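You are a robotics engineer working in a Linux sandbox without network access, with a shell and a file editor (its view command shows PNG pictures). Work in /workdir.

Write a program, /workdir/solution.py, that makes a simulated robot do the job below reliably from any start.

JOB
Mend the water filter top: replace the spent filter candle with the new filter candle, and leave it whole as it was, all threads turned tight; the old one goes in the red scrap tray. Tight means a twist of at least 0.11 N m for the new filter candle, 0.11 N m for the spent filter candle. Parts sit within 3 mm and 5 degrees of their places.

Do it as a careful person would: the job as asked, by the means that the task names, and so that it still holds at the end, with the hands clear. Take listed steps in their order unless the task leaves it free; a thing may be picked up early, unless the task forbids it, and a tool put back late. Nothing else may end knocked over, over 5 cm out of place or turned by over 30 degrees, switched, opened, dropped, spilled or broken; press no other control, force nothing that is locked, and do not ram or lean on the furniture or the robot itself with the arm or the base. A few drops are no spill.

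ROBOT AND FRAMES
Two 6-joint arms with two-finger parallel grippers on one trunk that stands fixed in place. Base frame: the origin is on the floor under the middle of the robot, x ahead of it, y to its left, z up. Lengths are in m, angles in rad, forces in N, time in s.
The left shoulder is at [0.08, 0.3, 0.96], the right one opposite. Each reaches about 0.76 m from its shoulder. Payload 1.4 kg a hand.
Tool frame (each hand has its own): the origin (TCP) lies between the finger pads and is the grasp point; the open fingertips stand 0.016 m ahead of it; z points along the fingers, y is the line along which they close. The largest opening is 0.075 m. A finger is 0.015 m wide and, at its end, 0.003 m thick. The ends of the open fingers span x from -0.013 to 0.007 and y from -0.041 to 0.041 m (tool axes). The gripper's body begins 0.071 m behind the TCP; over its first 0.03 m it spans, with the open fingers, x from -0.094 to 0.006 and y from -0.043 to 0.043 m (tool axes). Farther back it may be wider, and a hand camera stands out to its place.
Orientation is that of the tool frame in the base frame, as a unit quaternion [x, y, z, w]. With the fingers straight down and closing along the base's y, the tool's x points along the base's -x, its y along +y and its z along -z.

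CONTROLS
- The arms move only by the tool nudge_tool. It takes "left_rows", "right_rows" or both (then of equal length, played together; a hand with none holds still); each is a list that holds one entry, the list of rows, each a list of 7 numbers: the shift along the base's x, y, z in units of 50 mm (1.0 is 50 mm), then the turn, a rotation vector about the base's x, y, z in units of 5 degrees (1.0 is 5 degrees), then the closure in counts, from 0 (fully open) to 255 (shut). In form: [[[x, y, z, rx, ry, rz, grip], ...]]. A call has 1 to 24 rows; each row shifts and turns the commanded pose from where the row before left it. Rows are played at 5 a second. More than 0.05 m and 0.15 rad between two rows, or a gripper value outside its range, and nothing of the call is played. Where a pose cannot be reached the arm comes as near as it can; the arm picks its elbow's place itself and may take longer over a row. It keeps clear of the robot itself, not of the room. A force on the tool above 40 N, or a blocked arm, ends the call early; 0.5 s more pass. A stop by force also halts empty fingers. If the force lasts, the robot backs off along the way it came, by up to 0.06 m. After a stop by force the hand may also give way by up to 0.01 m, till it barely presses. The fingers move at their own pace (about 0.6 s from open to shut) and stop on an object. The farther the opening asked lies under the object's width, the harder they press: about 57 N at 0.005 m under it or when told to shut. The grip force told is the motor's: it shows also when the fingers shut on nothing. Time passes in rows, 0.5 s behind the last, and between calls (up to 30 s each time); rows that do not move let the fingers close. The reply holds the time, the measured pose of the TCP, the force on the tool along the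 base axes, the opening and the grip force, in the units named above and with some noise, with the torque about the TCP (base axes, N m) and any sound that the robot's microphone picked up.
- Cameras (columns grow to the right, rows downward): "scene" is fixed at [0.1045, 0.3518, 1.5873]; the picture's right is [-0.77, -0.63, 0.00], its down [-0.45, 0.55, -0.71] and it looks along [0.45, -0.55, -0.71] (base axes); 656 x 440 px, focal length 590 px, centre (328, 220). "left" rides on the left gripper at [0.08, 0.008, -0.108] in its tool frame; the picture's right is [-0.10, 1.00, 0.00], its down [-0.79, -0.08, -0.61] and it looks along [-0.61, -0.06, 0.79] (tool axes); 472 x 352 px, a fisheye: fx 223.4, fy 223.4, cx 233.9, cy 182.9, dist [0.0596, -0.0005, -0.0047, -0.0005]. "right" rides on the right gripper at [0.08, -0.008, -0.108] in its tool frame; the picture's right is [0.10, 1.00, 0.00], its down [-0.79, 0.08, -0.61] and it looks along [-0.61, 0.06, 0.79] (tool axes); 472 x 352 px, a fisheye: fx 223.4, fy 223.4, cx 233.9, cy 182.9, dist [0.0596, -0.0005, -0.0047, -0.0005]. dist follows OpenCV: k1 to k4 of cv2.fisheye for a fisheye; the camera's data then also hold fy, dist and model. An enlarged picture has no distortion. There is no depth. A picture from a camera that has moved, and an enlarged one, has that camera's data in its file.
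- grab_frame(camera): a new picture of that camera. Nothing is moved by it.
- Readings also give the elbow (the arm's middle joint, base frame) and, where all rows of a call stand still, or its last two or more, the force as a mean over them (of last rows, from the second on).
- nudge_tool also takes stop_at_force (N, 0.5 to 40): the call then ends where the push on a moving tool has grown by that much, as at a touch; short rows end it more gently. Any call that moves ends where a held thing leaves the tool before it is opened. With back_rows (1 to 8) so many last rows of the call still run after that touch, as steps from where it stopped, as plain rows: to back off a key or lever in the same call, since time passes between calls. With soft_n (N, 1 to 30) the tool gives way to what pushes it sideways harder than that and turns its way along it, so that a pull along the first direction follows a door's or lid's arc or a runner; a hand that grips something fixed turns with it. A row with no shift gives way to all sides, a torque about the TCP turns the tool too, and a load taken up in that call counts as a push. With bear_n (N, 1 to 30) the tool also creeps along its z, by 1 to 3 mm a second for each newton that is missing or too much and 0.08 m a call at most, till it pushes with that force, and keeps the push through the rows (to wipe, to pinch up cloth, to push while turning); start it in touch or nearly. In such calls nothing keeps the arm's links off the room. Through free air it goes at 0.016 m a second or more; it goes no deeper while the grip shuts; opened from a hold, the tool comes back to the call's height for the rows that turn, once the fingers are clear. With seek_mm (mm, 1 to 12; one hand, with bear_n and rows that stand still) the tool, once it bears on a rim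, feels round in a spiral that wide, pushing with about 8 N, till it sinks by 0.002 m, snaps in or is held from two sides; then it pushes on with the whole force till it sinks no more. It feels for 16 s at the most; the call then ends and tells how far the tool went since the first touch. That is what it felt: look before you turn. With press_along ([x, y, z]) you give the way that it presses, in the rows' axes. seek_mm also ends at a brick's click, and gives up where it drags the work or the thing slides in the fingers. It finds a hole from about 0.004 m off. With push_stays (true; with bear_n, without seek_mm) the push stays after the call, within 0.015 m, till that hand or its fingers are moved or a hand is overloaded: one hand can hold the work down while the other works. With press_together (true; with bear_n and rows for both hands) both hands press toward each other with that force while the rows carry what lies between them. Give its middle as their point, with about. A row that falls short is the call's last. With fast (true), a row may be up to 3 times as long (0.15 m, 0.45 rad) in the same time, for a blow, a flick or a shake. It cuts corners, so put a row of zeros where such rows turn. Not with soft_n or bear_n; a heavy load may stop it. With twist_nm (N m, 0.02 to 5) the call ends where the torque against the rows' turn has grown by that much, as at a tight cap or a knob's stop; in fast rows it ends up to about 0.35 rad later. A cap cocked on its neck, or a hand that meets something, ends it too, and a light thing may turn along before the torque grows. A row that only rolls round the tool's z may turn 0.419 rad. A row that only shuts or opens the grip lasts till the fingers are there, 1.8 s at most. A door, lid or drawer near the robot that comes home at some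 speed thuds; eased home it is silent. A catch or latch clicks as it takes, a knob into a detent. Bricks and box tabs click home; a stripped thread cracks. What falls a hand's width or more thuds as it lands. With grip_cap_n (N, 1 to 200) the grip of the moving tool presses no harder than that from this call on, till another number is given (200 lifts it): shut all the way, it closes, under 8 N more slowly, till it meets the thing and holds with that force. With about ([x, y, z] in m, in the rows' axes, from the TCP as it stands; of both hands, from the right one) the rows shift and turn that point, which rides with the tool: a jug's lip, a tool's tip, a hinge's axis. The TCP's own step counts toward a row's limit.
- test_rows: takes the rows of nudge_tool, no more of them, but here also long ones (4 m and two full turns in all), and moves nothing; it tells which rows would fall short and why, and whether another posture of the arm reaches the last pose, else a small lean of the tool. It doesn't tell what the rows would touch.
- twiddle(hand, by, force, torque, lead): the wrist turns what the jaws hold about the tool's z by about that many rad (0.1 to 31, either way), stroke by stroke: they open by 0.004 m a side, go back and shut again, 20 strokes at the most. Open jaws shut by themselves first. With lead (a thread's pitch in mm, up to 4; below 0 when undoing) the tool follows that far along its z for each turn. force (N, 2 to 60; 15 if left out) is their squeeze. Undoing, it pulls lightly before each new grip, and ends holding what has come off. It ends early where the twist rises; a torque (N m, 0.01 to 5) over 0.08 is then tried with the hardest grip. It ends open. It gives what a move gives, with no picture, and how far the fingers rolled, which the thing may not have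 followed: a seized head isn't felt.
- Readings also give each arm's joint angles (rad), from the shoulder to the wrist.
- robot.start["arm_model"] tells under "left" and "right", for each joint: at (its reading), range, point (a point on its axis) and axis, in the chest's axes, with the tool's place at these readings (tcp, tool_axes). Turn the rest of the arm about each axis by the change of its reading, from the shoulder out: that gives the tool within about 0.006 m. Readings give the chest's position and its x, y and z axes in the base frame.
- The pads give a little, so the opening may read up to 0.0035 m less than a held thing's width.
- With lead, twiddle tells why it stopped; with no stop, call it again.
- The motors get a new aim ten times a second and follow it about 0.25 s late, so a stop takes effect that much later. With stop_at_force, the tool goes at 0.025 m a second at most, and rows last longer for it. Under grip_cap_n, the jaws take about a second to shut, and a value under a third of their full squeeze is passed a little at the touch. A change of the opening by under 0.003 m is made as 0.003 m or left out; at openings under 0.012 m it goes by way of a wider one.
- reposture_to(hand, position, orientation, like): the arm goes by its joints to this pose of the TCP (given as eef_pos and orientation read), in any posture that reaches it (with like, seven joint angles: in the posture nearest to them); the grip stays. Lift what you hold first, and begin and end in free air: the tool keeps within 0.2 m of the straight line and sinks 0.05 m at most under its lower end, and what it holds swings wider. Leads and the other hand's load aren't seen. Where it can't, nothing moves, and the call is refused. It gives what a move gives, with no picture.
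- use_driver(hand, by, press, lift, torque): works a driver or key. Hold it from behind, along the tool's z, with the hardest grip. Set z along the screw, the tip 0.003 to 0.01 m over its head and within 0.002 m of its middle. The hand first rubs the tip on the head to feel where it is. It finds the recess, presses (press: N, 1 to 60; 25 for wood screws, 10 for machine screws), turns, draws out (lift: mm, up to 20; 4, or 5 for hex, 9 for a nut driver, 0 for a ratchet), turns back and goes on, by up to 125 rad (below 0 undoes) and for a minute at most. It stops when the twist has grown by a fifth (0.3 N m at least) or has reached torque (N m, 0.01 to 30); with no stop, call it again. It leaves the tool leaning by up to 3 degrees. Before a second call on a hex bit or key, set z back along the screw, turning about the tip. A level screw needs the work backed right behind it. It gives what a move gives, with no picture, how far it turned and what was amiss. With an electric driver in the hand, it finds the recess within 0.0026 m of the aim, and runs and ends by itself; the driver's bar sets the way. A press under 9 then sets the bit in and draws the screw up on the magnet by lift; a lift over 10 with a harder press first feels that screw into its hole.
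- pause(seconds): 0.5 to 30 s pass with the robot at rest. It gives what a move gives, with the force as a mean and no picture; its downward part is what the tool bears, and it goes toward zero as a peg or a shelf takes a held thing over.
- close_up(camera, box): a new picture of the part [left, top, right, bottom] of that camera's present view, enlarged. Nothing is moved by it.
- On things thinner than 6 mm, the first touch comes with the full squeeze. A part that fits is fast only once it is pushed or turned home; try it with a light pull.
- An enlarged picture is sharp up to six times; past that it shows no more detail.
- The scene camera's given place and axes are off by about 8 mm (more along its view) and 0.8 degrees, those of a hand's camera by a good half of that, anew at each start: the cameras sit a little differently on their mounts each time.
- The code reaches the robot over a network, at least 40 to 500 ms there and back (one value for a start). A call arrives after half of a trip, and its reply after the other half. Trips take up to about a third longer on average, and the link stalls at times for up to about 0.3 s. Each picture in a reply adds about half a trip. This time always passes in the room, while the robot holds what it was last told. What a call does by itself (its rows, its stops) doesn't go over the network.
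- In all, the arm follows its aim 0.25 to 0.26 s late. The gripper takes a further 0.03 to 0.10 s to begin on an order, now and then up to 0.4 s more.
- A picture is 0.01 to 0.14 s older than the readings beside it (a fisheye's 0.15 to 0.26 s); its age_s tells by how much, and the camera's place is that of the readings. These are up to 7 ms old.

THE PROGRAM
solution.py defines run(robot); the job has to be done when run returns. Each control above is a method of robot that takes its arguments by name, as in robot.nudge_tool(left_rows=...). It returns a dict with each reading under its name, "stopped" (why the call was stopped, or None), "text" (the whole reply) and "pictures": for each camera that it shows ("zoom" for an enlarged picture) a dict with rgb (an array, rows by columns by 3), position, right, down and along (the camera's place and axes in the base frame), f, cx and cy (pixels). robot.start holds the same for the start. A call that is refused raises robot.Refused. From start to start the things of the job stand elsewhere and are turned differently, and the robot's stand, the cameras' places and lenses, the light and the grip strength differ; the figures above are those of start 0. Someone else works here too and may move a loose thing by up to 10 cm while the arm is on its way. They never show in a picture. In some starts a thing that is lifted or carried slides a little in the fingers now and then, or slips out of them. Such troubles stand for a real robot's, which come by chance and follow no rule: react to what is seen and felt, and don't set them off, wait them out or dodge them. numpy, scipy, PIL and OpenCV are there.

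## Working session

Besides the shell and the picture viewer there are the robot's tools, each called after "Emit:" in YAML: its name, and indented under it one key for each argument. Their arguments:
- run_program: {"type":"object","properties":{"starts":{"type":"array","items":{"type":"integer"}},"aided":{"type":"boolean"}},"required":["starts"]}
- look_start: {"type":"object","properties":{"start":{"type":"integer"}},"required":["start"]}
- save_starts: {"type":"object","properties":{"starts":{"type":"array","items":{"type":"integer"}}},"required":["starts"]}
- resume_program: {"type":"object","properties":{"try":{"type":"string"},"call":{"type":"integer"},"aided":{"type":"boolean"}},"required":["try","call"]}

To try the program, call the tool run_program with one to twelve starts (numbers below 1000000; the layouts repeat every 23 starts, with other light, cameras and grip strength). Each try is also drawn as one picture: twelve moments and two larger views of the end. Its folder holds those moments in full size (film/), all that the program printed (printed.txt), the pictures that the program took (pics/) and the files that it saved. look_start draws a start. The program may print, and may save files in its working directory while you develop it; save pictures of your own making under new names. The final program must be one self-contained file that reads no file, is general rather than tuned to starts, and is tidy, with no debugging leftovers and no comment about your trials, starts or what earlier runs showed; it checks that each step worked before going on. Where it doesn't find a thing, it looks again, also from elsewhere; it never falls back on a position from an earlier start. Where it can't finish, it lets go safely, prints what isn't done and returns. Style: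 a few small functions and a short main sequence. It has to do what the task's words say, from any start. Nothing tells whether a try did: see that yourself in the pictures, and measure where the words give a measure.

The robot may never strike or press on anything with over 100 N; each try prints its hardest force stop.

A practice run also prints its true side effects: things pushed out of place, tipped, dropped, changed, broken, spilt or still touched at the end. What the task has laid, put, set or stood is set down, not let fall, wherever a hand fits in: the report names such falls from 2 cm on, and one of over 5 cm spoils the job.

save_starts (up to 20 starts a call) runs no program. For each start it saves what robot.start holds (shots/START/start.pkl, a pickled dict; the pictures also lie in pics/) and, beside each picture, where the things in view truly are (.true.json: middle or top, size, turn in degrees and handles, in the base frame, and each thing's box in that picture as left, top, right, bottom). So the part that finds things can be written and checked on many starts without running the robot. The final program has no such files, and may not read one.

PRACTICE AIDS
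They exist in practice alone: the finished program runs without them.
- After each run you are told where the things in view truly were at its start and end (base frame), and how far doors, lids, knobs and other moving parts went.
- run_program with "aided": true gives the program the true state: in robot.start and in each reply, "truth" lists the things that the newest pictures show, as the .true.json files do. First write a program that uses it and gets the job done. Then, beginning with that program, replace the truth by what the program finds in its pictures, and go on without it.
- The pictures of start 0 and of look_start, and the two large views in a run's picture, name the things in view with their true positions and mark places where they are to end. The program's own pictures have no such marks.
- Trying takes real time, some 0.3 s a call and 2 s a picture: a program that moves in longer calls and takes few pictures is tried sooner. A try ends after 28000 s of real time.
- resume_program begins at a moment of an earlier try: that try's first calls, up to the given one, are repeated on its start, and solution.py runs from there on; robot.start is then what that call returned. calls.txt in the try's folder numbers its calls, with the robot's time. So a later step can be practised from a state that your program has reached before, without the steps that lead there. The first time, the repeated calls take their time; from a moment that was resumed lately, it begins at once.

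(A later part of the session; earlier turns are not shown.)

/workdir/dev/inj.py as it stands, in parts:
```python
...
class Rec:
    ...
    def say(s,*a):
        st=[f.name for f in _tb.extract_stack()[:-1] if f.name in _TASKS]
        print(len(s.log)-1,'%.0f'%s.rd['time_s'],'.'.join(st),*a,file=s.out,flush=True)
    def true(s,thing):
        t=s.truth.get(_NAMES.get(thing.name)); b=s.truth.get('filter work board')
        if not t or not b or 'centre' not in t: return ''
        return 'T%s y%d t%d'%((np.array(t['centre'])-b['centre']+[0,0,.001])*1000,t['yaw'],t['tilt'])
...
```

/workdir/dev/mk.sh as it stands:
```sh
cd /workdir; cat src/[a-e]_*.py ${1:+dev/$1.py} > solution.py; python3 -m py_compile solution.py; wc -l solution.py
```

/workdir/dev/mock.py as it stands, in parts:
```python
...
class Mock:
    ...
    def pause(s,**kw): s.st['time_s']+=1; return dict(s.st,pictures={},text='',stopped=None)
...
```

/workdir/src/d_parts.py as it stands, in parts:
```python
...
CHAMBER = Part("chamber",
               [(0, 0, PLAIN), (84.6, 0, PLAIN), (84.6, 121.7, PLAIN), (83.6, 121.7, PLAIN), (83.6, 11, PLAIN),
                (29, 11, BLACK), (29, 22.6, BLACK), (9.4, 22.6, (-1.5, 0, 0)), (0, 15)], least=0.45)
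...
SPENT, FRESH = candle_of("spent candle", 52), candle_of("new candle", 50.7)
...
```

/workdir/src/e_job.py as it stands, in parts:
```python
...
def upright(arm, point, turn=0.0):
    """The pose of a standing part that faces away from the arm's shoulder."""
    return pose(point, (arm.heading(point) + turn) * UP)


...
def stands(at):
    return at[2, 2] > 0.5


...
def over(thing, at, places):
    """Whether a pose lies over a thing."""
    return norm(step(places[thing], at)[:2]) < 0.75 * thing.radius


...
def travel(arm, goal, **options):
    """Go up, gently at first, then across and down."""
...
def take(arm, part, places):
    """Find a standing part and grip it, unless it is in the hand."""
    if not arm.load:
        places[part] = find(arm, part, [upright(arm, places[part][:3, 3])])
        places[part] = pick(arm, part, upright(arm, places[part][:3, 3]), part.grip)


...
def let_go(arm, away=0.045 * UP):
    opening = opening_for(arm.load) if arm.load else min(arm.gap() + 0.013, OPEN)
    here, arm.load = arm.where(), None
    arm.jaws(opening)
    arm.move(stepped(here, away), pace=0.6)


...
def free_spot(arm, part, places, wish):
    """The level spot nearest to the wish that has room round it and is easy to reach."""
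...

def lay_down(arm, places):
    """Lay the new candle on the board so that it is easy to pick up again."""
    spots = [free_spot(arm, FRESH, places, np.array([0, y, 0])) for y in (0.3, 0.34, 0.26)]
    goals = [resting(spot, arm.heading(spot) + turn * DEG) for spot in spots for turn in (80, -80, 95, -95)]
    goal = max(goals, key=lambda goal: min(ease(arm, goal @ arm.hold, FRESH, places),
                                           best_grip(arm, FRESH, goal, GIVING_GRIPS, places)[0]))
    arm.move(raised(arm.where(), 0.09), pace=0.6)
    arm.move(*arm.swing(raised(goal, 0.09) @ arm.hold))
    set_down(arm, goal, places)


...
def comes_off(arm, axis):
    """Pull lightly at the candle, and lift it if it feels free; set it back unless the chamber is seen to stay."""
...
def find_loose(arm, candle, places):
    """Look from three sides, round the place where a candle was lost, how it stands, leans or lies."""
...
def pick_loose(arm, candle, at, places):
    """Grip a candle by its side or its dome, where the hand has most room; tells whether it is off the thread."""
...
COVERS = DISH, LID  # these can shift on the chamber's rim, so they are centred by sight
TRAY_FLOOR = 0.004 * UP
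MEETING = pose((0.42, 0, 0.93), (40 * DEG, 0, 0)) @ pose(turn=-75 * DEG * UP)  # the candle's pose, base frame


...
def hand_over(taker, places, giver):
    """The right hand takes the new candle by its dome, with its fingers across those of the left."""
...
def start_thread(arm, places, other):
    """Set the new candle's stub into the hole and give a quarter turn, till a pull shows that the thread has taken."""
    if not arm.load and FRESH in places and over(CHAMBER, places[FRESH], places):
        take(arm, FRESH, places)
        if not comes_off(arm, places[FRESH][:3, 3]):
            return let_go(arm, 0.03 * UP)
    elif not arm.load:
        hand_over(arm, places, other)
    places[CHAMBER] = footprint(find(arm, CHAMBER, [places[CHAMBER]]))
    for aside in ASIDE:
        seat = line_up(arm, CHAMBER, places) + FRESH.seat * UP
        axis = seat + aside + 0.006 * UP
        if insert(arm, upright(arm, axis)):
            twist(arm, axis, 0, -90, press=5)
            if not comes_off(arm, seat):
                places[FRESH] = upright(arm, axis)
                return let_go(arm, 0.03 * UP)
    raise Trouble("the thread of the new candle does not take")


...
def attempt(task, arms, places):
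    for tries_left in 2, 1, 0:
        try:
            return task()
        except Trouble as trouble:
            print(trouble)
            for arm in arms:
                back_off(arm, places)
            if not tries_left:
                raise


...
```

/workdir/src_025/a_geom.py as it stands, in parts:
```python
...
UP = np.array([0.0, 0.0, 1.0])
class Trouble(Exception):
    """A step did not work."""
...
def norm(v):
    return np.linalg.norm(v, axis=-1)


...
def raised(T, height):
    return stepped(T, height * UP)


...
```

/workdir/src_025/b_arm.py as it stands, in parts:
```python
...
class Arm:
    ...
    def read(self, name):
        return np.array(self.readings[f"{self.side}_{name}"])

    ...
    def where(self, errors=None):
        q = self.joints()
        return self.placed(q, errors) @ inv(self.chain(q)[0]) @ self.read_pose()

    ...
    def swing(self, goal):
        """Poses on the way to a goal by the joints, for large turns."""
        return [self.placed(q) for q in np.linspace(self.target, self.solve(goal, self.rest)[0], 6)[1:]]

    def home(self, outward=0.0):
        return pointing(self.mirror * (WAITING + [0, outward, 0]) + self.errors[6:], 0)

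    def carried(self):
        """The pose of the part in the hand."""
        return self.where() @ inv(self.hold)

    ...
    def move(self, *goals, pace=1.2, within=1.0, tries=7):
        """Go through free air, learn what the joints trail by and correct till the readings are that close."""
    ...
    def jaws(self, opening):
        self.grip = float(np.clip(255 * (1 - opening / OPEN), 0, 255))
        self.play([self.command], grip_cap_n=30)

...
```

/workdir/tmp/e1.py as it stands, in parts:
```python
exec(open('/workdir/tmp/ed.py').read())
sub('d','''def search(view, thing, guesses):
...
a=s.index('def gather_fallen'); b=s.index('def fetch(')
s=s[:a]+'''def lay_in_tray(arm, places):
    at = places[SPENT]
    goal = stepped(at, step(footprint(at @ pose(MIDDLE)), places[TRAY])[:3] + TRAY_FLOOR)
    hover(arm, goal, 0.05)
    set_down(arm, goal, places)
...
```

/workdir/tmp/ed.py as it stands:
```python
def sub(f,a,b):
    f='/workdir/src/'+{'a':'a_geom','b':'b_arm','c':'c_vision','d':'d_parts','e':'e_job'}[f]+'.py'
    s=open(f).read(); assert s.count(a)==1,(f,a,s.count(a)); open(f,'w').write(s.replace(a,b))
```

```bash
cd /workdir; cat > tmp/e2.py <<'E'
exec(open('/workdir/tmp/ed.py').read())
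sub('e','''    if not arm.load and FRESH in places and over(CHAMBER, places[FRESH], places):
        take(arm, FRESH, places)
        if not comes_off(arm, places[FRESH][:3, 3]):
            return let_go(arm, 0.03 * UP)
    elif not arm.load:
        hand_over(arm, places, other)
''','''    if FRESH in places and not (arm.load or other.load) and places[FRESH][1, 3] < RIGHT_REACH:
        travel(other, other.home())
        if not pick_loose(arm, FRESH, find_loose(arm, FRESH, places), places):
            return let_go(arm, 0.03 * UP)
    if arm.load and not stands(arm.carried()):
        lay_down(arm, places, RIGHT_REACH, lift=0.17)
        travel(arm, arm.home(outward=0.12))
    if not arm.load:
        hand_over(arm, places, other)
''')
sub('e','''TRAY_FLOOR = 0.004 * UP
''','''TRAY_FLOOR = 0.004 * UP
RIGHT_REACH = 0.12  # the right hand works up to this far left of the board's middle
''')
sub('e','''def lay_down(arm, places):
    """Lay the new candle on the board so that it is easy to pick up again."""
    spots = [free_spot(arm, FRESH, places, np.array([0, y, 0])) for y in (0.3, 0.34, 0.26)]
''','''def lay_down(arm, places, leftward=0.3, lift=0.09):
    """Lay the new candle on the board so that it is easy to pick up again."""
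    spots = [free_spot(arm, FRESH, places, np.array([0, leftward + y, 0])) for y in (0, 0.04, -0.04)]
''')
sub('e','''    arm.move(raised(arm.where(), 0.09), pace=0.6)
    arm.move(*arm.swing(raised(goal, 0.09) @ arm.hold))
''','''    arm.move(raised(arm.where(), lift), pace=0.6)
    arm.move(*arm.swing(raised(goal, lift) @ arm.hold))
''')
sub('e','for tries_left in 2, 1, 0:','for tries_left in 3, 2, 1, 0:')
E
python3 tmp/e2.py
cat > dev/inj2.py <<'E'

# ---- injected drops of a candle: (task, part, offset from the chamber's middle, height of the foot)
_TRAYS=[(.532,-.123),(.516,.066),(.426,.114),(.502,-.084),(.547,-.108),(.41,.018),(.596,-.148),(.431,-.011),(.493,-.172),(.477,.004),(.421,.029),(.417,.002)]
_PLAN=[
 ('stand_in_tray',SPENT,(0,.012),.14),
 ('stand_in_tray',SPENT,(-.01,.03),.15),
 ('stand_in_tray',SPENT,(-.01,.05),.15),
 ('stand_in_tray',SPENT,(-.02,.08),.15),
 ('stand_in_tray',SPENT,(-.03,.13),.15),
 ('stand_in_tray',SPENT,(.008,-.004),.09),
 ('line_up',FRESH,(-.01,.008),.13),
 ('line_up',FRESH,(-.03,.02),.15),
 ('line_up',FRESH,(-.02,.05),.15),
 ('line_up',FRESH,(-.05,.07),.15),
 ('line_up',FRESH,(-.03,.14),.16),
 ('line_up',FRESH,(.005,-.01),.07),
]
_run2=run
def run(robot):
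    G=globals()
    t=[x.get('top') or x['centre'] for x in robot.start['truth'] if 'scrap tray' in x['name']][0][:2]
    task,part,off,h=_PLAN[int(np.argmin(norm(np.array(_TRAYS)-t)))]; old=G[task]; oscrap=G['scrap']; otight=G['tighten']
    def drop(a,*r):
        if a.load is not part: return old(a,*r)
        G[task]=old; places=r[-1]; c=places[CHAMBER][:3,3]
        a.move(upright(a,a.carried()[:3,3]*[1,1,0]+(.15 if norm(a.carried()[:2,3]-c[:2])+norm(np.array(off))>.025 else h)*UP)@a.hold)
        a.move(upright(a,c+[*off,h])@a.hold,within=.002); a.robot.say('INJECT',part.name,a.carried()[:3,3]*1000); print('inject',part.name,off,h)
        a.jaws(part.width+.004); a.robot.pause(seconds=1); a.robot.say('FELL',a.robot.true(part))
        g=a.gap; a.gap=lambda:0.0; ob=G['back_off']
        def bo(arm,places):
            ob(arm,places)
            if arm is a: del a.gap; G['back_off']=ob
        G['back_off']=bo
        raise Trouble('injected slip')
    G[task]=drop
    class Done(BaseException): pass
    def stop(*a): raise Done
    if part is SPENT:
        def s2(*a): oscrap(*a); raise Done
        G['scrap']=s2
    else: G['tighten']=stop
    try: _run2(robot)
    except Done: print('recovered')
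E
cat dev/rec2.py dev/inj2.py > dev/inj.py; bash dev/mk.sh inj; cat dev/ma.sh; sed -n 1,200p dev/mock.py | cut -c1-220
```

```text
1368 solution.py
cd /workdir; (for i in ${1:-0 2 4 6 8 10}; do python3 dev/mock.py $i 2>&1 | tail -12; done > tmp/m0.txt) & (for i in ${2:-1 3 5 7 9}; do python3 dev/mock.py $i 2>&1 | tail -12; done > tmp/m1.txt); wait; cat tmp/m0.txt tmp/m1.txt | cut -c1-220 | head -${3:-50}
import sys,pickle,json,glob,os
import numpy as np
from scipy.spatial.transform import Rotation
G={'__name__':'sol'}
for f in sorted(glob.glob('/workdir/src/[a-e]_*.py')): exec(compile(open(f).read(),f,'exec'),G)
globals().update({k:v for k,v in G.items() if k[0]!='_' and k!='run'})
import traceback; np.set_printoptions(suppress=True)
G['FRICTION']=FRICTION*0; G['STIFFNESS']=np.array([1e6]*5+[10])
class Refused(Exception): pass
def hand(gap):
    P=[]
    for s in(1,-1):
        for t in np.linspace(0,1,12):
            for x in np.linspace(.006,-.005-.06*t,5):
                for y in (gap/2,gap/2+.003+.033*t*t): P.append([x,s*y,.016-.087*t])
    P+=[[x,y,z] for x in np.linspace(-.094,.006,10) for y in np.linspace(-.043,.043,7) for z in(-.071,-.1)]
    P+=[[x,y,z] for x in(.02,.04,.06,.08,.1) for y in(-.02,.02) for z in(-.1,-.13)]
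    P+=[[-.044+.035*np.cos(a),.035*np.sin(a),z] for a in np.arange(0,6.2,1) for z in(-.13,-.17,-.22)]
    return np.array(P)
def stack(): return '.'.join(f.name for f in traceback.extract_stack() if f.filename.endswith(('e_job.py','d_parts.py')) and f.name not in('run','attempt','<lambda>'))
class Mock:
    Refused=Refused
    def __init__(s,B,tray,new):
        s.start=pickle.load(open('/workdir/shots/0/start.pkl','rb')); s.st={k:v for k,v in s.start.items() if k not in('pictures','arm_model')}; s.B=np.r_[B,.747]
        s.a={h:Arm(s,h,s.st) for h in('left','right')}
        for a in s.a.values(): a.errors[6:]=-s.B; a.held=None
        s.w={CHAMBER:pose((0,-.2,0)),TRAY:pose((*tray[:2],0),tray[2]*DEG*UP),FRESH:resting(np.r_[new[:2],0],new[2]*DEG) if len(new)<4 else resting(np.r_[new[:2],-.012],new[2]*DEG,new[3]*DEG)}
        for p in(LID,DISH,CAGE,SPENT): s.w[p]=pose((0,-.2,p.seat))
        s.thread={SPENT:1080.}; s.notes={}; s.n=0; s.tm={}; s.t1=0; s.pics=0
    def note(s,k,v):
        k=stack()+' '+k; s.notes[k]=max(s.notes.get(k,0),v)
    def nudge_tool(s,**kw):
        s.n+=1
        for h,a in s.a.items():
            if h+'_rows' not in kw: continue
            rows=kw[h+'_rows'][0]; assert 1<=len(rows)<=24
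            for k,r in enumerate(rows):
                d=np.array(r[:6])*np.repeat([.05,np.radians(5)],3)
                if np.linalg.norm(d[:3])>.05 or np.linalg.norm(d[3:])>.15: raise Refused(f'row {k+1}')
                a.command=stepped(a.command,d); before=a.where(); goal=pose(-s.B)@a.command; p=a.held
                if p and p in s.thread:
                    s.thread[p]-=step(before,goal)[5]/DEG
                    if s.thread[p]<0 and p is SPENT: del s.thread[p]
                    else: goal[2,3]=before[2,3]
                elif p:
                    c=goal@a.H; low=p.seat+.006*(p is FRESH) if norm(c[:2,3]-[0,-.2])<.02 else -.012*(abs(c[1,3])>.44)
                    if c[2,2]>.8 and c[2,3]<low: goal[2,3]+=low-c[2,3]
                q,room=a.solve(goal,a.joints())
                if room<-1e-3: s.note('short',-room)
                s.st[h+'_torque']=[0,0,.04+.35*(p is FRESH and s.thread.get(p,0)>1080)]
                T=a.chain(q)[0]; s.st[h+'_joint angles']=list(np.insert(q,2,0)); s.st[h+'_eef_pos']=list(T[:3,3]); s.st[h+'_orientation']=list(Rotation.from_matrix(T[:3,:3]).as_quat())
                gap=.075*(1-r[6]/255); W=a.where()
                if gap<.01 and not p:
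                    for t,P in s.w.items():
                        c=apply(inv(P)@W@inv(PAD),np.zeros(3))
                        if isinstance(t,Part) and t.width and norm(c[:2])<.005 and (abs(c[2]-t.grip[2,3]+.008)<.005 or t in(FRESH,SPENT) and .025<c[2]<.06): a.held=p=t; a.H=inv(W)@P
                if gap>.01: a.held=p=None
                if p:
                    gap=p.width; s.w[p]=W@a.H
                    if p is FRESH and p not in s.thread and norm(s.w[p][:3,3]-[0,-.2,.0135])<.01: s.thread[p]=0
                s.st[h+'_finger_gap']=gap; s.st['time_s']+=.2
                P=apply(W,hand(gap))
                if p: P=np.vstack([P,apply(s.w[p],np.vstack([circle(*c,np.arange(12)*np.pi/6) for c in p.corners]))]); 
                n=len(hand(gap))
                r_=norm(P[:,:2]-[0,-.2]); m=(abs(r_-.084)<.005)&(P[:,2]<.126)
                if p in(LID,DISH) and norm(s.w[p][:2,3]-[0,-.2])<.006: m[n:]=0
                if m.any(): s.note('rim',.126-P[m,2].min())
                m=(P[:,0]>.18)&(abs(P[:,1])<.22)&(P[:,2]<.26)
                if m.any(): s.note('leaflet',P[m,0].max()-.18)
                m=(P[:,1]>.49+np.maximum(.078-P[:,2],0)*.15)&(P[:,2]<.085)&(P[:,0]>-.09)
                if m.any(): s.note('basket',np.minimum(P[m,1]-.49,.085-P[m,2]).max())
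                zz=P[:n,2]+.012*(off_board(P[:n])>0)
                if zz.min()<.002: s.note('floor',.002-zz.min())
                for t in(LID,DISH,CAGE,SPENT):
                    if t is p or t.name in CUR: continue
                    c=apply(inv(s.w[t]),P); m=(norm(c[:,:2])<t.radius+.003)&(c[:,2]>0)&(c[:,2]<t.height+.003)
                    if m.any() and norm(s.w[t][:2,3]-W[:2,3])>.03: s.note('hit '+t.name,t.height+.003-c[m,2].min())
                o=s.a['left' if h=='right' else 'right']; Q=apply(o.where(),hand(o.gap()))
                if norm(o.where()[:3,3]-W[:3,3])<.4:
                    from scipy.spatial.distance import cdist
                    d=cdist(P[:n],Q).min()
                    if d<.015: s.note('hands',.015-d)
        s.st['time_s']+=.8; k=stack().split('.')[0]; s.tm[k]=s.tm.get(k,0)+s.st['time_s']-s.t1; s.t1=s.st['time_s']
        s.st['right_contact_force']=[0,0,-7 if s.a['right'].held in s.thread else -1]
        return dict(s.st,pictures={},stopped=None,text='')
    def grab_frame(s,camera): s.pics+=1; return {'pictures':{camera:s.start['pictures'][camera]},'stopped':None}
    def pause(s,**kw): s.st['time_s']+=1; return dict(s.st,pictures={},text='',stopped=None)
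CUR=[]
def true_pose(thing,guess):
    T=M.w[thing]
    if thing is TRAY: return T
    return min((T@pose(turn=a*DEG*UP) for a in range(0,360,1)),key=lambda A:-np.trace(A[:3,:3].T@guess[:3,:3]))
def vis(view,thing,T):
    S=inv(view.camera)@T; o=thing.outline(inv(S)[:3,3]); f=view.sees(view.pixels(apply(S,o[:,:3]))).mean()
    if f<.5: M.note('unseen '+thing.name,1-f)
    return f
def m_refine(view,thing,guess,doubt=None,reaches=None): T=true_pose(thing,guess); vis(view,thing,T); return T,.9
def m_search(view,thing,guesses):
    g=max(guesses,key=lambda g:g[:3,2]@M.w[thing][:3,2]); T=true_pose(thing,g); return T,.9*(vis(view,thing,T)>.25)
def m_board(arm,view): arm.errors=np.r_[np.zeros(6),-M.B]
_ws=G['whitest_spot']
def m_white(arm):
    c=apply(M.w[FRESH],MIDDLE); seen=[]
    old=View.whiteness
    def w(v,pts):
        px=v.pixels(apply(inv(v.camera),c+square(1,.025))); seen.append(v.sees(px).mean()); return old(v,pts)
    View.whiteness=w; _ws(arm); View.whiteness=old
    if max(seen)<.9: M.note('white unseen',1-max(seen))
    return c*[1,1,0]
G.update(whitest_spot=m_white,other_candle=lambda *a:False,refine=m_refine,search=m_search,find_board=m_board,calibrate_mount=lambda a,v:True,calibrate_joints=lambda a,v:True)
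L=[((.547,-.11),(-.015,-.013,-24),(-.042,.255,13)),((.497,-.01),(.019,.076,-76),(-.019,.27,141)),((.497,-.01),(-.071,.124,47),(-.037,.309,96)),((.547,-.16),(-.045,.076,-179),(-.04,.215,-102)),((.547,-.16),(0,.052,7),(-.0
L+=[((.447,-.11),(-.03,.112,54),(-.018,.343,8)),((.547,-.16),(0,.082,30),(-.042,.203,-77)),((.447,-.06),(-.131,.037,-43),(.042,.064,130)),((.447,-.06),(-.049,.162,-151),(-.017,.455,-145,72)),((.497,-.01),(-.097,.032,-63)
def fetch_only(M):
    readings,places=dict(M.start),{}
    right,left=arms=Arm(M,'right',readings),Arm(M,'left',readings)
    for a in arms: a.errors=a.known=np.r_[np.zeros(6),-M.B]
    M.w[SPENT]=resting(M.w[TRAY][:3,3]+.004*UP,np.pi/2,TIPPED); del M.thread[SPENT]
    for p,at in(LID,(-.14,-.54,-.012)),(DISH,(-.11,-.35,0)),(CAGE,(-.14,-.18,0)): M.w[p]=pose(at)
    places.update({p:M.w[p] for p in M.w if p is not FRESH})
    G['travel'](right,right.home(.12))
    old=G['pick']; picks=[]
    def pk(arm,part,at,grip,*a): picks.append('%s%d'%('F' if grip[2,0]>0 else 'S',np.degrees(np.arccos(-grip[2,2])))); return old(arm,part,at,grip,*a)
    G['pick']=pk
    try: G['fetch'](left,places)
    except Trouble as t: print('FAIL',t)
    G['pick']=old; return picks
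for i in sys.argv[1:]:
    if i[0]=='f':
        i=int(i[1:])
        if i<len(L): B,t,n=L[i]
        else:
            r=np.random.default_rng(i); B=(r.choice([.397,.447,.497,.547]),r.choice([-.01,-.06,-.11,-.16]))
            while 1:
                t=(r.uniform(-.14,.05),r.uniform(-.02,.17),r.uniform(0,180)); n=(r.uniform(-.12,.07),r.uniform(.03,.45),r.uniform(0,360))
                if np.hypot(t[0]-n[0],t[1]-n[1])>.125: break
        M=Mock(B,t,(n[0],n[1],n[2]+90,*n[3:])); p=fetch_only(M)
        print('==',i,np.round(B,2),np.round(t[:2],2),np.round(n,2),p,'time %.0f'%M.st['time_s'],{k:round(v,3) for k,v in M.notes.items()}); continue
    i=int(i); B,t,n=L[i]; M=Mock(B,t,(n[0],n[1],n[2]+90,*n[3:])); G['run'](M)
    print('==',i,'time %.0f'%M.st['time_s'],'calls',M.n,'pics',M.pics,{t.name[:5]:(T[:3,3]*1000).round().tolist() for t,T in M.w.items() if t not in(TRAY,CHAMBER)})
    if i==0: print({k:round(v) for k,v in M.tm.items()})
    for k,v in M.notes.items(): print('   ',k,'%.3f'%v)
```

Emit:
run_program:
  starts: [0,1,2,3,4,5,6,7,8,9,10,11]
  aided: true

```text
start 0: the program ran to its end; ended at 355 s after 218 calls; force stops 0; side effects: none; picture: runs/026_start0/film.png
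truly, at the start (base frame, m): chamber lid middle [0.547, -0.31, 0.889], turned -90.0 degrees; new filter candle middle [0.505, 0.145, 0.774], turned 13.0 degrees; red scrap tray top [0.532, -0.123, 0.751], turned 66.0 degrees; filter chamber middle [0.547, -0.31, 0.808], turned -90.0 degrees; scrap tray middle [0.532, -0.123, 0.762], turned -24.0 degrees; filter work board middle [0.547, -0.11, 0.748], turned -90.0 degrees
truly, at the end (base frame, m): candle cage middle [0.404, -0.306, 0.794], turned -90.0 degrees; strainer dish middle [0.421, -0.452, 0.757], turned -110.0 degrees; carbon cartridge middle [0.421, -0.452, 0.766], turned -110.0 degrees; chamber lid middle [0.406, -0.654, 0.76], turned -132.0 degrees; new filter candle middle [0.505, 0.145, 0.774], turned 13.0 degrees; spent filter candle middle [0.537, -0.121, 0.785], turned -5.0 degrees; red scrap tray top [0.533, -0.123, 0.751], turned 66.0 degrees; scrap tray middle [0.533, -0.123, 0.762], turned -24.0 degrees; filter work board middle [0.547, -0.11, 0.748], turned -90.0 degrees; filter chamber middle [0.547, -0.309, 0.808], turned -90.0 degrees; leaflet middle [0.83, -0.104, 0.868], turned -90.0 degrees; green school t-shirt middle [0.623, 0.511, 0.769], its own corners (two of the hem, then the upper outer ends) [[0.636, 0.478, 0.745], [0.64, 0.504, 0.74], [0.708, 0.569, 0.74], [0.521, 0.484, 0.74]], the middle of its top edge [0.605, 0.555, 0.741], 22% lying open; washing basket middle [0.62, 0.505, 0.78], turned 0.0 degrees
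inject spent candle (0, 0.012) 0.14
injected slip
calls 219 pictures 32 time 354.8 real 648
recovered

start 1: the program ran to its end; ended at 502 s after 242 calls; force stops 0; side effects: fl old was dropped, not set down; picture: runs/026_start1/film.png
truly, at the start (base frame, m): chamber lid middle [0.497, -0.21, 0.889], turned -90.0 degrees; new filter candle middle [0.478, 0.26, 0.774], turned 141.0 degrees; red scrap tray top [0.516, 0.066, 0.751], turned 14.0 degrees; filter chamber middle [0.497, -0.21, 0.808], turned -90.0 degrees; scrap tray middle [0.516, 0.066, 0.762], turned -76.0 degrees; filter work board middle [0.497, -0.01, 0.748], turned -90.0 degrees
truly, at the end (base frame, m): candle cage middle [0.359, -0.213, 0.794], turned -85.0 degrees; strainer dish middle [0.386, -0.363, 0.757], turned -112.0 degrees; carbon cartridge middle [0.387, -0.363, 0.766], turned -112.0 degrees; chamber lid middle [0.362, -0.559, 0.76], turned -143.0 degrees; new filter candle middle [0.478, 0.26, 0.774], turned 141.0 degrees; spent filter candle middle [0.481, -0.175, 0.798], turned -90.0 degrees; red scrap tray top [0.516, 0.066, 0.751], turned 14.0 degrees; filter chamber middle [0.486, -0.224, 0.808], turned -97.0 degrees; scrap tray middle [0.516, 0.066, 0.762], turned -76.0 degrees; filter work board middle [0.497, -0.01, 0.748], turned -90.0 degrees
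inject spent candle (-0.01, 0.03) 0.15
injected slip
the spent candle is not where it was
the spent candle is not where it was
the spent candle is not where it was
Stopped: the spent candle is not where it was. Not done: put it in the scrap tray; set up the left arm; fit the new candle; screw it tight; put back the cage; put back the dish; put back the lid
calls 243 pictures 34 time 501.4 real 967

start 2: the program ran to its end; ended at 592 s after 262 calls; force stops 1, the hardest at 40 N; side effects: fl chamber was pushed out of place; fl old was dropped, not set down; picture: runs/026_start2/film.png
truly, at the start (base frame, m): chamber lid middle [0.497, -0.21, 0.889], turned -90.0 degrees; new filter candle middle [0.46, 0.299, 0.774], turned 96.0 degrees; red scrap tray top [0.426, 0.114, 0.751], turned 137.0 degrees; filter chamber middle [0.497, -0.21, 0.808], turned -90.0 degrees; scrap tray middle [0.426, 0.114, 0.762], turned 47.0 degrees; filter work board middle [0.497, -0.01, 0.748], turned -90.0 degrees
truly, at the end (base frame, m): candle cage middle [0.361, -0.211, 0.794], turned -86.0 degrees; strainer dish middle [0.385, -0.36, 0.757], turned -112.0 degrees; carbon cartridge middle [0.385, -0.361, 0.766], turned -112.0 degrees; chamber lid middle [0.358, -0.558, 0.76], turned -143.0 degrees; new filter candle middle [0.46, 0.299, 0.774], turned 96.0 degrees; spent filter candle middle [0.528, -0.106, 0.791], turned -167.0 degrees; red scrap tray top [0.426, 0.114, 0.751], turned 137.0 degrees; scrap tray middle [0.426, 0.114, 0.762], turned 47.0 degrees; filter chamber middle [0.483, -0.085, 0.808], turned -171.0 degrees; filter work board middle [0.497, -0.01, 0.748], turned -90.0 degrees
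inject spent candle (-0.01, 0.05) 0.15
injected slip
stopped in row 19 (right hand): the force on the tool passed its limit at 40 N (the readings are from after the stop); the commanded pose is now the measured one
the right hand is held back
the fingers missed the spent candle
Stopped: the fingers missed the spent candle. Not done: put it in the scrap tray; set up the left arm; fit the new candle; screw it tight; put back the cage; put back the dish; put back the lid
calls 263 pictures 35 time 591.7 real 1147

start 3: the program ran to its end; ended at 363 s after 205 calls; force stops 0; side effects: fl old was dropped, not set down; picture: runs/026_start3/film.png
truly, at the start (base frame, m): chamber lid middle [0.547, -0.36, 0.889], turned -90.0 degrees; new filter candle middle [0.507, 0.055, 0.774], turned -102.0 degrees; red scrap tray top [0.502, -0.084, 0.751], turned -89.0 degrees; filter chamber middle [0.547, -0.36, 0.808], turned -90.0 degrees; scrap tray middle [0.502, -0.084, 0.762], turned -179.0 degrees; filter work board middle [0.547, -0.16, 0.748], turned -90.0 degrees; washing basket middle [0.62, 0.455, 0.78], turned 0.0 degrees; green school t-shirt middle [0.623, 0.461, 0.769], its own corners (two of the hem, then the upper outer ends) [[0.636, 0.428, 0.745], [0.64, 0.454, 0.74], [0.708, 0.519, 0.74], [0.521, 0.434, 0.74]], the middle of its top edge [0.605, 0.505, 0.741], 22% lying open
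truly, at the end (base frame, m): candle cage middle [0.404, -0.355, 0.794], turned -92.0 degrees; strainer dish middle [0.422, -0.503, 0.757], turned -112.0 degrees; chamber lid middle [0.401, -0.704, 0.76], turned -129.0 degrees; new filter candle middle [0.507, 0.055, 0.774], turned -101.0 degrees; spent filter candle middle [0.451, -0.242, 0.774], turned 179.0 degrees; red scrap tray top [0.502, -0.084, 0.751], turned -89.0 degrees; scrap tray middle [0.502, -0.084, 0.762], turned -179.0 degrees; filter work board middle [0.547, -0.16, 0.748], turned -90.0 degrees; filter chamber middle [0.548, -0.359, 0.808], turned -89.0 degrees; leaflet middle [0.828, -0.16, 0.868], turned -90.0 degrees; green school t-shirt middle [0.623, 0.461, 0.769], its own corners (two of the hem, then the upper outer ends) [[0.636, 0.428, 0.745], [0.64, 0.454, 0.74], [0.708, 0.519, 0.74], [0.521, 0.434, 0.74]], the middle of its top edge [0.605, 0.505, 0.741], 22% lying open; washing basket middle [0.62, 0.455, 0.78], turned 0.0 degrees
inject spent candle (-0.02, 0.08) 0.15
injected slip
the spent candle is not to be found
calls 206 pictures 29 time 363.1 real 712
recovered

start 4: the program ran to its end; ended at 522 s after 287 calls; force stops 0; side effects: none; picture: runs/026_start4/film.png
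truly, at the start (base frame, m): chamber lid middle [0.547, -0.36, 0.889], turned -90.0 degrees; new filter candle middle [0.525, 0.168, 0.774], turned -118.0 degrees; red scrap tray top [0.547, -0.108, 0.751], turned 97.0 degrees; filter chamber middle [0.547, -0.36, 0.808], turned -90.0 degrees; filter work board middle [0.547, -0.16, 0.748], turned -90.0 degrees; scrap tray middle [0.547, -0.108, 0.762], turned 7.0 degrees; washing basket middle [0.62, 0.455, 0.78], turned 0.0 degrees; green school t-shirt middle [0.623, 0.461, 0.769], its own corners (two of the hem, then the upper outer ends) [[0.636, 0.428, 0.745], [0.64, 0.454, 0.74], [0.708, 0.519, 0.74], [0.521, 0.434, 0.74]], the middle of its top edge [0.605, 0.505, 0.741], 22% lying open
truly, at the end (base frame, m): candle cage middle [0.406, -0.356, 0.794], turned -93.0 degrees; strainer dish middle [0.422, -0.503, 0.757], turned -111.0 degrees; chamber lid middle [0.4, -0.701, 0.76], turned -132.0 degrees; new filter candle middle [0.525, 0.168, 0.774], turned -118.0 degrees; spent filter candle middle [0.554, -0.105, 0.785], turned 11.0 degrees; red scrap tray top [0.547, -0.108, 0.751], turned 97.0 degrees; scrap tray middle [0.547, -0.108, 0.762], turned 7.0 degrees; filter work board middle [0.547, -0.16, 0.748], turned -90.0 degrees; filter chamber middle [0.556, -0.383, 0.808], turned -93.0 degrees; leaflet middle [0.828, -0.16, 0.868], turned -90.0 degrees; green school t-shirt middle [0.623, 0.461, 0.769], its own corners (two of the hem, then the upper outer ends) [[0.636, 0.428, 0.745], [0.64, 0.454, 0.74], [0.708, 0.519, 0.74], [0.521, 0.434, 0.74]], the middle of its top edge [0.605, 0.505, 0.741], 22% lying open; washing basket middle [0.62, 0.455, 0.78], turned 0.0 degrees
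inject spent candle (-0.03, 0.13) 0.15
injected slip
the fingers missed the spent candle
stopped in row 7 (right hand): the held thing left the tool; the commanded pose is now the measured one
calls 288 pictures 38 time 521.7 real 1019
recovered

start 5: the program ran to its end; ended at 421 s after 249 calls; force stops 0; side effects: none; picture: runs/026_start5/film.png
truly, at the start (base frame, m): chamber lid middle [0.497, -0.31, 0.889], turned -90.0 degrees; new filter candle middle [0.484, 0.198, 0.774], turned -46.0 degrees; red scrap tray top [0.41, 0.018, 0.751], turned 10.0 degrees; filter chamber middle [0.497, -0.31, 0.808], turned -90.0 degrees; scrap tray middle [0.41, 0.018, 0.762], turned -80.0 degrees; filter work board middle [0.497, -0.11, 0.748], turned -90.0 degrees; washing basket middle [0.57, 0.505, 0.78], turned 0.0 degrees; green school t-shirt middle [0.573, 0.511, 0.769], its own corners (two of the hem, then the upper outer ends) [[0.586, 0.478, 0.745], [0.59, 0.504, 0.74], [0.658, 0.569, 0.74], [0.471, 0.484, 0.74]], the middle of its top edge [0.555, 0.555, 0.741], 22% lying open
truly, at the end (base frame, m): candle cage middle [0.357, -0.308, 0.794], turned -92.0 degrees; strainer dish middle [0.37, -0.451, 0.757], turned -115.0 degrees; carbon cartridge middle [0.369, -0.452, 0.766], turned -115.0 degrees; chamber lid middle [0.347, -0.652, 0.76], turned -139.0 degrees; new filter candle middle [0.485, 0.198, 0.774], turned -46.0 degrees; spent filter candle middle [0.402, 0.01, 0.785], turned -152.0 degrees; red scrap tray top [0.411, 0.018, 0.751], turned 10.0 degrees; scrap tray middle [0.411, 0.018, 0.762], turned -80.0 degrees; filter work board middle [0.497, -0.11, 0.748], turned -90.0 degrees; filter chamber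 middle [0.487, -0.312, 0.808], turned -90.0 degrees; green school t-shirt middle [0.573, 0.511, 0.769], its own corners (two of the hem, then the upper outer ends) [[0.586, 0.478, 0.745], [0.59, 0.504, 0.74], [0.658, 0.569, 0.74], [0.471, 0.484, 0.74]], the middle of its top edge [0.555, 0.555, 0.741], 22% lying open; washing basket middle [0.57, 0.505, 0.78], turned 0.0 degrees; leaflet middle [0.778, -0.11, 0.868], turned -90.0 degrees
inject spent candle (0.008, -0.004) 0.09
injected slip
the spent candle has not stayed where it was put
calls 250 pictures 35 time 421.1 real 741
recovered

start 6: the program ran to its end; ended at 573 s after 306 calls; force stops 0; side effects: none; picture: runs/026_start6/film.png
truly, at the start (base frame, m): chamber lid middle [0.547, -0.36, 0.889], turned -90.0 degrees; new filter candle middle [0.498, 0.117, 0.774], turned -151.0 degrees; red scrap tray top [0.596, -0.148, 0.751], turned -74.0 degrees; filter chamber middle [0.547, -0.36, 0.808], turned -90.0 degrees; filter work board middle [0.547, -0.16, 0.748], turned -90.0 degrees; scrap tray middle [0.596, -0.148, 0.762], turned -164.0 degrees; washing basket middle [0.62, 0.455, 0.78], turned 0.0 degrees; green school t-shirt middle [0.623, 0.461, 0.769], its own corners (two of the hem, then the upper outer ends) [[0.636, 0.428, 0.745], [0.64, 0.454, 0.74], [0.708, 0.519, 0.74], [0.521, 0.434, 0.74]], the middle of its top edge [0.605, 0.505, 0.741], 22% lying open
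truly, at the end (base frame, m): candle cage middle [0.405, -0.355, 0.794], turned -92.0 degrees; strainer dish middle [0.422, -0.503, 0.757], turned -112.0 degrees; carbon cartridge middle [0.422, -0.503, 0.766], turned -112.0 degrees; chamber lid middle [0.401, -0.702, 0.76], turned -133.0 degrees; new filter candle middle [0.544, -0.359, 0.8], turned 76.0 degrees; spent filter candle middle [0.597, -0.148, 0.785], turned -66.0 degrees; red scrap tray top [0.596, -0.148, 0.751], turned -74.0 degrees; filter chamber middle [0.544, -0.359, 0.808], turned -89.0 degrees; filter work board middle [0.547, -0.16, 0.748], turned -90.0 degrees; scrap tray middle [0.596, -0.148, 0.762], turned -164.0 degrees; leaflet middle [0.829, -0.154, 0.868], turned -90.0 degrees; washing basket middle [0.62, 0.455, 0.78], turned 0.0 degrees; green school t-shirt middle [0.623, 0.461, 0.769], its own corners (two of the hem, then the upper outer ends) [[0.636, 0.428, 0.745], [0.64, 0.454, 0.74], [0.708, 0.519, 0.74], [0.521, 0.434, 0.74]], the middle of its top edge [0.605, 0.505, 0.741], 22% lying open
inject new candle (-0.01, 0.008) 0.13
injected slip
calls 307 pictures 47 time 572.7 real 991
recovered

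start 7: the program ran to its end; ended at 662 s after 318 calls; force stops 0; side effects: none; picture: runs/026_start7/film.png
truly, at the start (base frame, m): chamber lid middle [0.397, -0.26, 0.889], turned -90.0 degrees; new filter candle middle [0.408, 0.266, 0.774], turned -18.0 degrees; red scrap tray top [0.431, -0.011, 0.751], turned -139.0 degrees; filter chamber middle [0.397, -0.26, 0.808], turned -90.0 degrees; washing basket middle [0.47, 0.555, 0.78], turned 0.0 degrees; green school t-shirt middle [0.473, 0.561, 0.769], its own corners (two of the hem, then the upper outer ends) [[0.486, 0.528, 0.745], [0.49, 0.554, 0.74], [0.558, 0.619, 0.74], [0.371, 0.534, 0.74]], the middle of its top edge [0.455, 0.605, 0.741], 22% lying open; filter work board middle [0.397, -0.06, 0.748], turned -90.0 degrees; scrap tray middle [0.431, -0.011, 0.762], turned 131.0 degrees
truly, at the end (base frame, m): candle cage middle [0.305, -0.146, 0.794], turned -72.0 degrees; strainer dish middle [0.353, -0.435, 0.757], turned -126.0 degrees; carbon cartridge middle [0.352, -0.435, 0.766], turned -126.0 degrees; chamber lid middle [0.259, -0.61, 0.76], turned -159.0 degrees; new filter candle middle [0.33, -0.219, 0.791], turned -28.0 degrees; spent filter candle middle [0.435, -0.008, 0.785], turned -60.0 degrees; red scrap tray top [0.432, -0.011, 0.751], turned -139.0 degrees; filter chamber middle [0.37, -0.244, 0.808], turned -83.0 degrees; filter work board middle [0.397, -0.06, 0.748], turned -90.0 degrees; washing basket middle [0.47, 0.555, 0.78], turned 0.0 degrees; green school t-shirt middle [0.473, 0.561, 0.769], its own corners (two of the hem, then the upper outer ends) [[0.486, 0.528, 0.745], [0.49, 0.554, 0.74], [0.558, 0.619, 0.74], [0.371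, 0.534, 0.74]], the middle of its top edge [0.455, 0.605, 0.741], 22% lying open; scrap tray middle [0.432, -0.011, 0.762], turned 131.0 degrees
inject new candle (-0.03, 0.02) 0.15
injected slip
the new candle is not where it was
the new candle is not where it was
the new candle is not where it was
Stopped: the new candle is not where it was. Not done: fit the new candle; screw it tight; put back the cage; put back the dish; put back the lid
calls 319 pictures 52 time 662.1 real 1167

start 8: the program ran to its end; ended at 727 s after 363 calls; force stops 0; side effects: none; picture: runs/026_start8/film.png
truly, at the start (base frame, m): chamber lid middle [0.497, -0.36, 0.889], turned -90.0 degrees; new filter candle middle [0.502, 0.064, 0.774], turned 17.0 degrees; red scrap tray top [0.493, -0.172, 0.751], turned -68.0 degrees; filter chamber middle [0.497, -0.36, 0.808], turned -90.0 degrees; green school t-shirt middle [0.573, 0.461, 0.769], its own corners (two of the hem, then the upper outer ends) [[0.586, 0.428, 0.745], [0.59, 0.454, 0.74], [0.658, 0.519, 0.74], [0.471, 0.434, 0.74]], the middle of its top edge [0.555, 0.505, 0.741], 22% lying open; washing basket middle [0.57, 0.455, 0.78], turned 0.0 degrees; scrap tray middle [0.493, -0.172, 0.762], turned -158.0 degrees; filter work board middle [0.497, -0.16, 0.748], turned -90.0 degrees
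truly, at the end (base frame, m): candle cage middle [0.354, -0.356, 0.794], turned -93.0 degrees; strainer dish middle [0.369, -0.502, 0.757], turned -116.0 degrees; carbon cartridge middle [0.368, -0.503, 0.766], turned -116.0 degrees; chamber lid middle [0.347, -0.705, 0.76], turned -137.0 degrees; new filter candle middle [0.531, -0.408, 0.789], turned 148.0 degrees; spent filter candle middle [0.5, -0.167, 0.785], turned -66.0 degrees; red scrap tray top [0.493, -0.172, 0.751], turned -68.0 degrees; filter chamber middle [0.502, -0.374, 0.808], turned -88.0 degrees; scrap tray middle [0.493, -0.172, 0.762], turned -158.0 degrees; filter work board middle [0.497, -0.16, 0.748], turned -90.0 degrees; green school t-shirt middle [0.573, 0.461, 0.769], its own corners (two of the hem, then the upper outer ends) [[0.586, 0.428, 0.745], [0.59, 0.454, 0.74], [0.658, 0.519, 0.74], [0.471, 0.434, 0.74]], the middle of its top edge [0.555, 0.505, 0.741], 22% lying open; washing basket middle [0.57, 0.455, 0.78], turned 0.0 degrees
inject new candle (-0.02, 0.05) 0.15
injected slip
the fingers missed the new candle
the fingers missed the new candle
the new candle is not where it was
Stopped: the new candle is not where it was. Not done: fit the new candle; screw it tight; put back the cage; put back the dish; put back the lid
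calls 364 pictures 57 time 726.5 real 1260

start 9: the program ran to its end; ended at 780 s after 433 calls; force stops 0; side effects: none; picture: runs/026_start9/film.png
truly, at the start (base frame, m): chamber lid middle [0.547, -0.31, 0.889], turned -90.0 degrees; new filter candle middle [0.545, 0.16, 0.774], turned 94.0 degrees; red scrap tray top [0.477, 0.004, 0.751], turned -131.0 degrees; filter chamber middle [0.547, -0.31, 0.808], turned -90.0 degrees; scrap tray middle [0.477, 0.004, 0.762], turned 139.0 degrees; filter work board middle [0.547, -0.11, 0.748], turned -90.0 degrees
truly, at the end (base frame, m): candle cage middle [0.405, -0.306, 0.794], turned -91.0 degrees; strainer dish middle [0.422, -0.453, 0.757], turned -113.0 degrees; carbon cartridge middle [0.421, -0.454, 0.766], turned -112.0 degrees; chamber lid middle [0.401, -0.653, 0.76], turned -135.0 degrees; new filter candle middle [0.544, -0.31, 0.8], turned 66.0 degrees; spent filter candle middle [0.477, 0.007, 0.785], turned -44.0 degrees; filter chamber middle [0.544, -0.31, 0.808], turned -89.0 degrees; filter work board middle [0.547, -0.11, 0.748], turned -90.0 degrees; scrap tray middle [0.477, 0.004, 0.762], turned 139.0 degrees; leaflet middle [0.83, -0.094, 0.868], turned -90.0 degrees
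inject new candle (-0.05, 0.07) 0.15
injected slip
calls 434 pictures 64 time 780.1 real 1395
recovered

start 10: the program ran to its end; ended at 587 s after 305 calls; force stops 0; side effects: none; picture: runs/026_start10/film.png
truly, at the start (base frame, m): chamber lid middle [0.497, -0.26, 0.889], turned -90.0 degrees; new filter candle middle [0.497, 0.183, 0.774], turned 13.0 degrees; red scrap tray top [0.421, 0.029, 0.751], turned 159.0 degrees; scrap tray middle [0.421, 0.029, 0.762], turned 69.0 degrees
truly, at the end (base frame, m): candle cage middle [0.362, -0.26, 0.794], turned -92.0 degrees; strainer dish middle [0.377, -0.408, 0.757], turned -114.0 degrees; carbon cartridge middle [0.376, -0.408, 0.766], turned -114.0 degrees; chamber lid middle [0.355, -0.605, 0.76], turned -144.0 degrees; new filter candle middle [0.494, -0.26, 0.8], turned 116.0 degrees; spent filter candle middle [0.424, 0.033, 0.785], turned -58.0 degrees; filter chamber middle [0.494, -0.26, 0.808], turned -88.0 degrees; filter work board middle [0.497, -0.06, 0.748], turned -90.0 degrees; scrap tray middle [0.422, 0.029, 0.762], turned 69.0 degrees; leaflet middle [0.778, -0.06, 0.868], turned -90.0 degrees
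inject new candle (-0.03, 0.14) 0.16
injected slip
calls 306 pictures 47 time 587.1 real 1051
recovered

start 11: the program ran to its end; ended at 568 s after 313 calls; force stops 0; side effects: none; picture: runs/026_start11/film.png
truly, at the start (base frame, m): chamber lid middle [0.447, -0.31, 0.889], turned -90.0 degrees; new filter candle middle [0.429, 0.233, 0.774], turned 8.0 degrees; red scrap tray top [0.417, 0.002, 0.751], turned -36.0 degrees; filter chamber middle [0.447, -0.31, 0.808], turned -90.0 degrees; green school t-shirt middle [0.523, 0.511, 0.769], its own corners (two of the hem, then the upper outer ends) [[0.536, 0.478, 0.745], [0.54, 0.504, 0.74], [0.608, 0.569, 0.74], [0.421, 0.484, 0.74]], the middle of its top edge [0.505, 0.555, 0.741], 22% lying open; washing basket middle [0.52, 0.505, 0.78], turned 0.0 degrees; filter work board middle [0.447, -0.11, 0.748], turned -90.0 degrees; scrap tray middle [0.417, 0.002, 0.762], turned -126.0 degrees
truly, at the end (base frame, m): candle cage middle [0.325, -0.248, 0.794], turned -77.0 degrees; strainer dish middle [0.323, -0.452, 0.757], turned -119.0 degrees; carbon cartridge middle [0.323, -0.453, 0.766], turned -119.0 degrees; chamber lid middle [0.298, -0.653, 0.76], turned -145.0 degrees; new filter candle middle [0.446, -0.31, 0.8], turned 107.0 degrees; spent filter candle middle [0.42, 0.006, 0.785], turned -46.0 degrees; filter chamber middle [0.446, -0.31, 0.808], turned -90.0 degrees; filter work board middle [0.447, -0.11, 0.748], turned -90.0 degrees; scrap tray middle [0.417, 0.002, 0.762], turned -126.0 degrees; leaflet middle [0.728, -0.11, 0.868], turned -90.0 degrees; washing basket middle [0.52, 0.505, 0.78], turned 0.0 degrees; green school t-shirt middle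 [0.523, 0.511, 0.769], its own corners (two of the hem, then the upper outer ends) [[0.536, 0.478, 0.745], [0.54, 0.504, 0.74], [0.608, 0.569, 0.74], [0.421, 0.484, 0.74]], the middle of its top edge [0.505, 0.555, 0.741], 22% lying open
inject new candle (0.005, -0.01) 0.07
injected slip
calls 314 pictures 48 time 568.0 real 990
recovered
```

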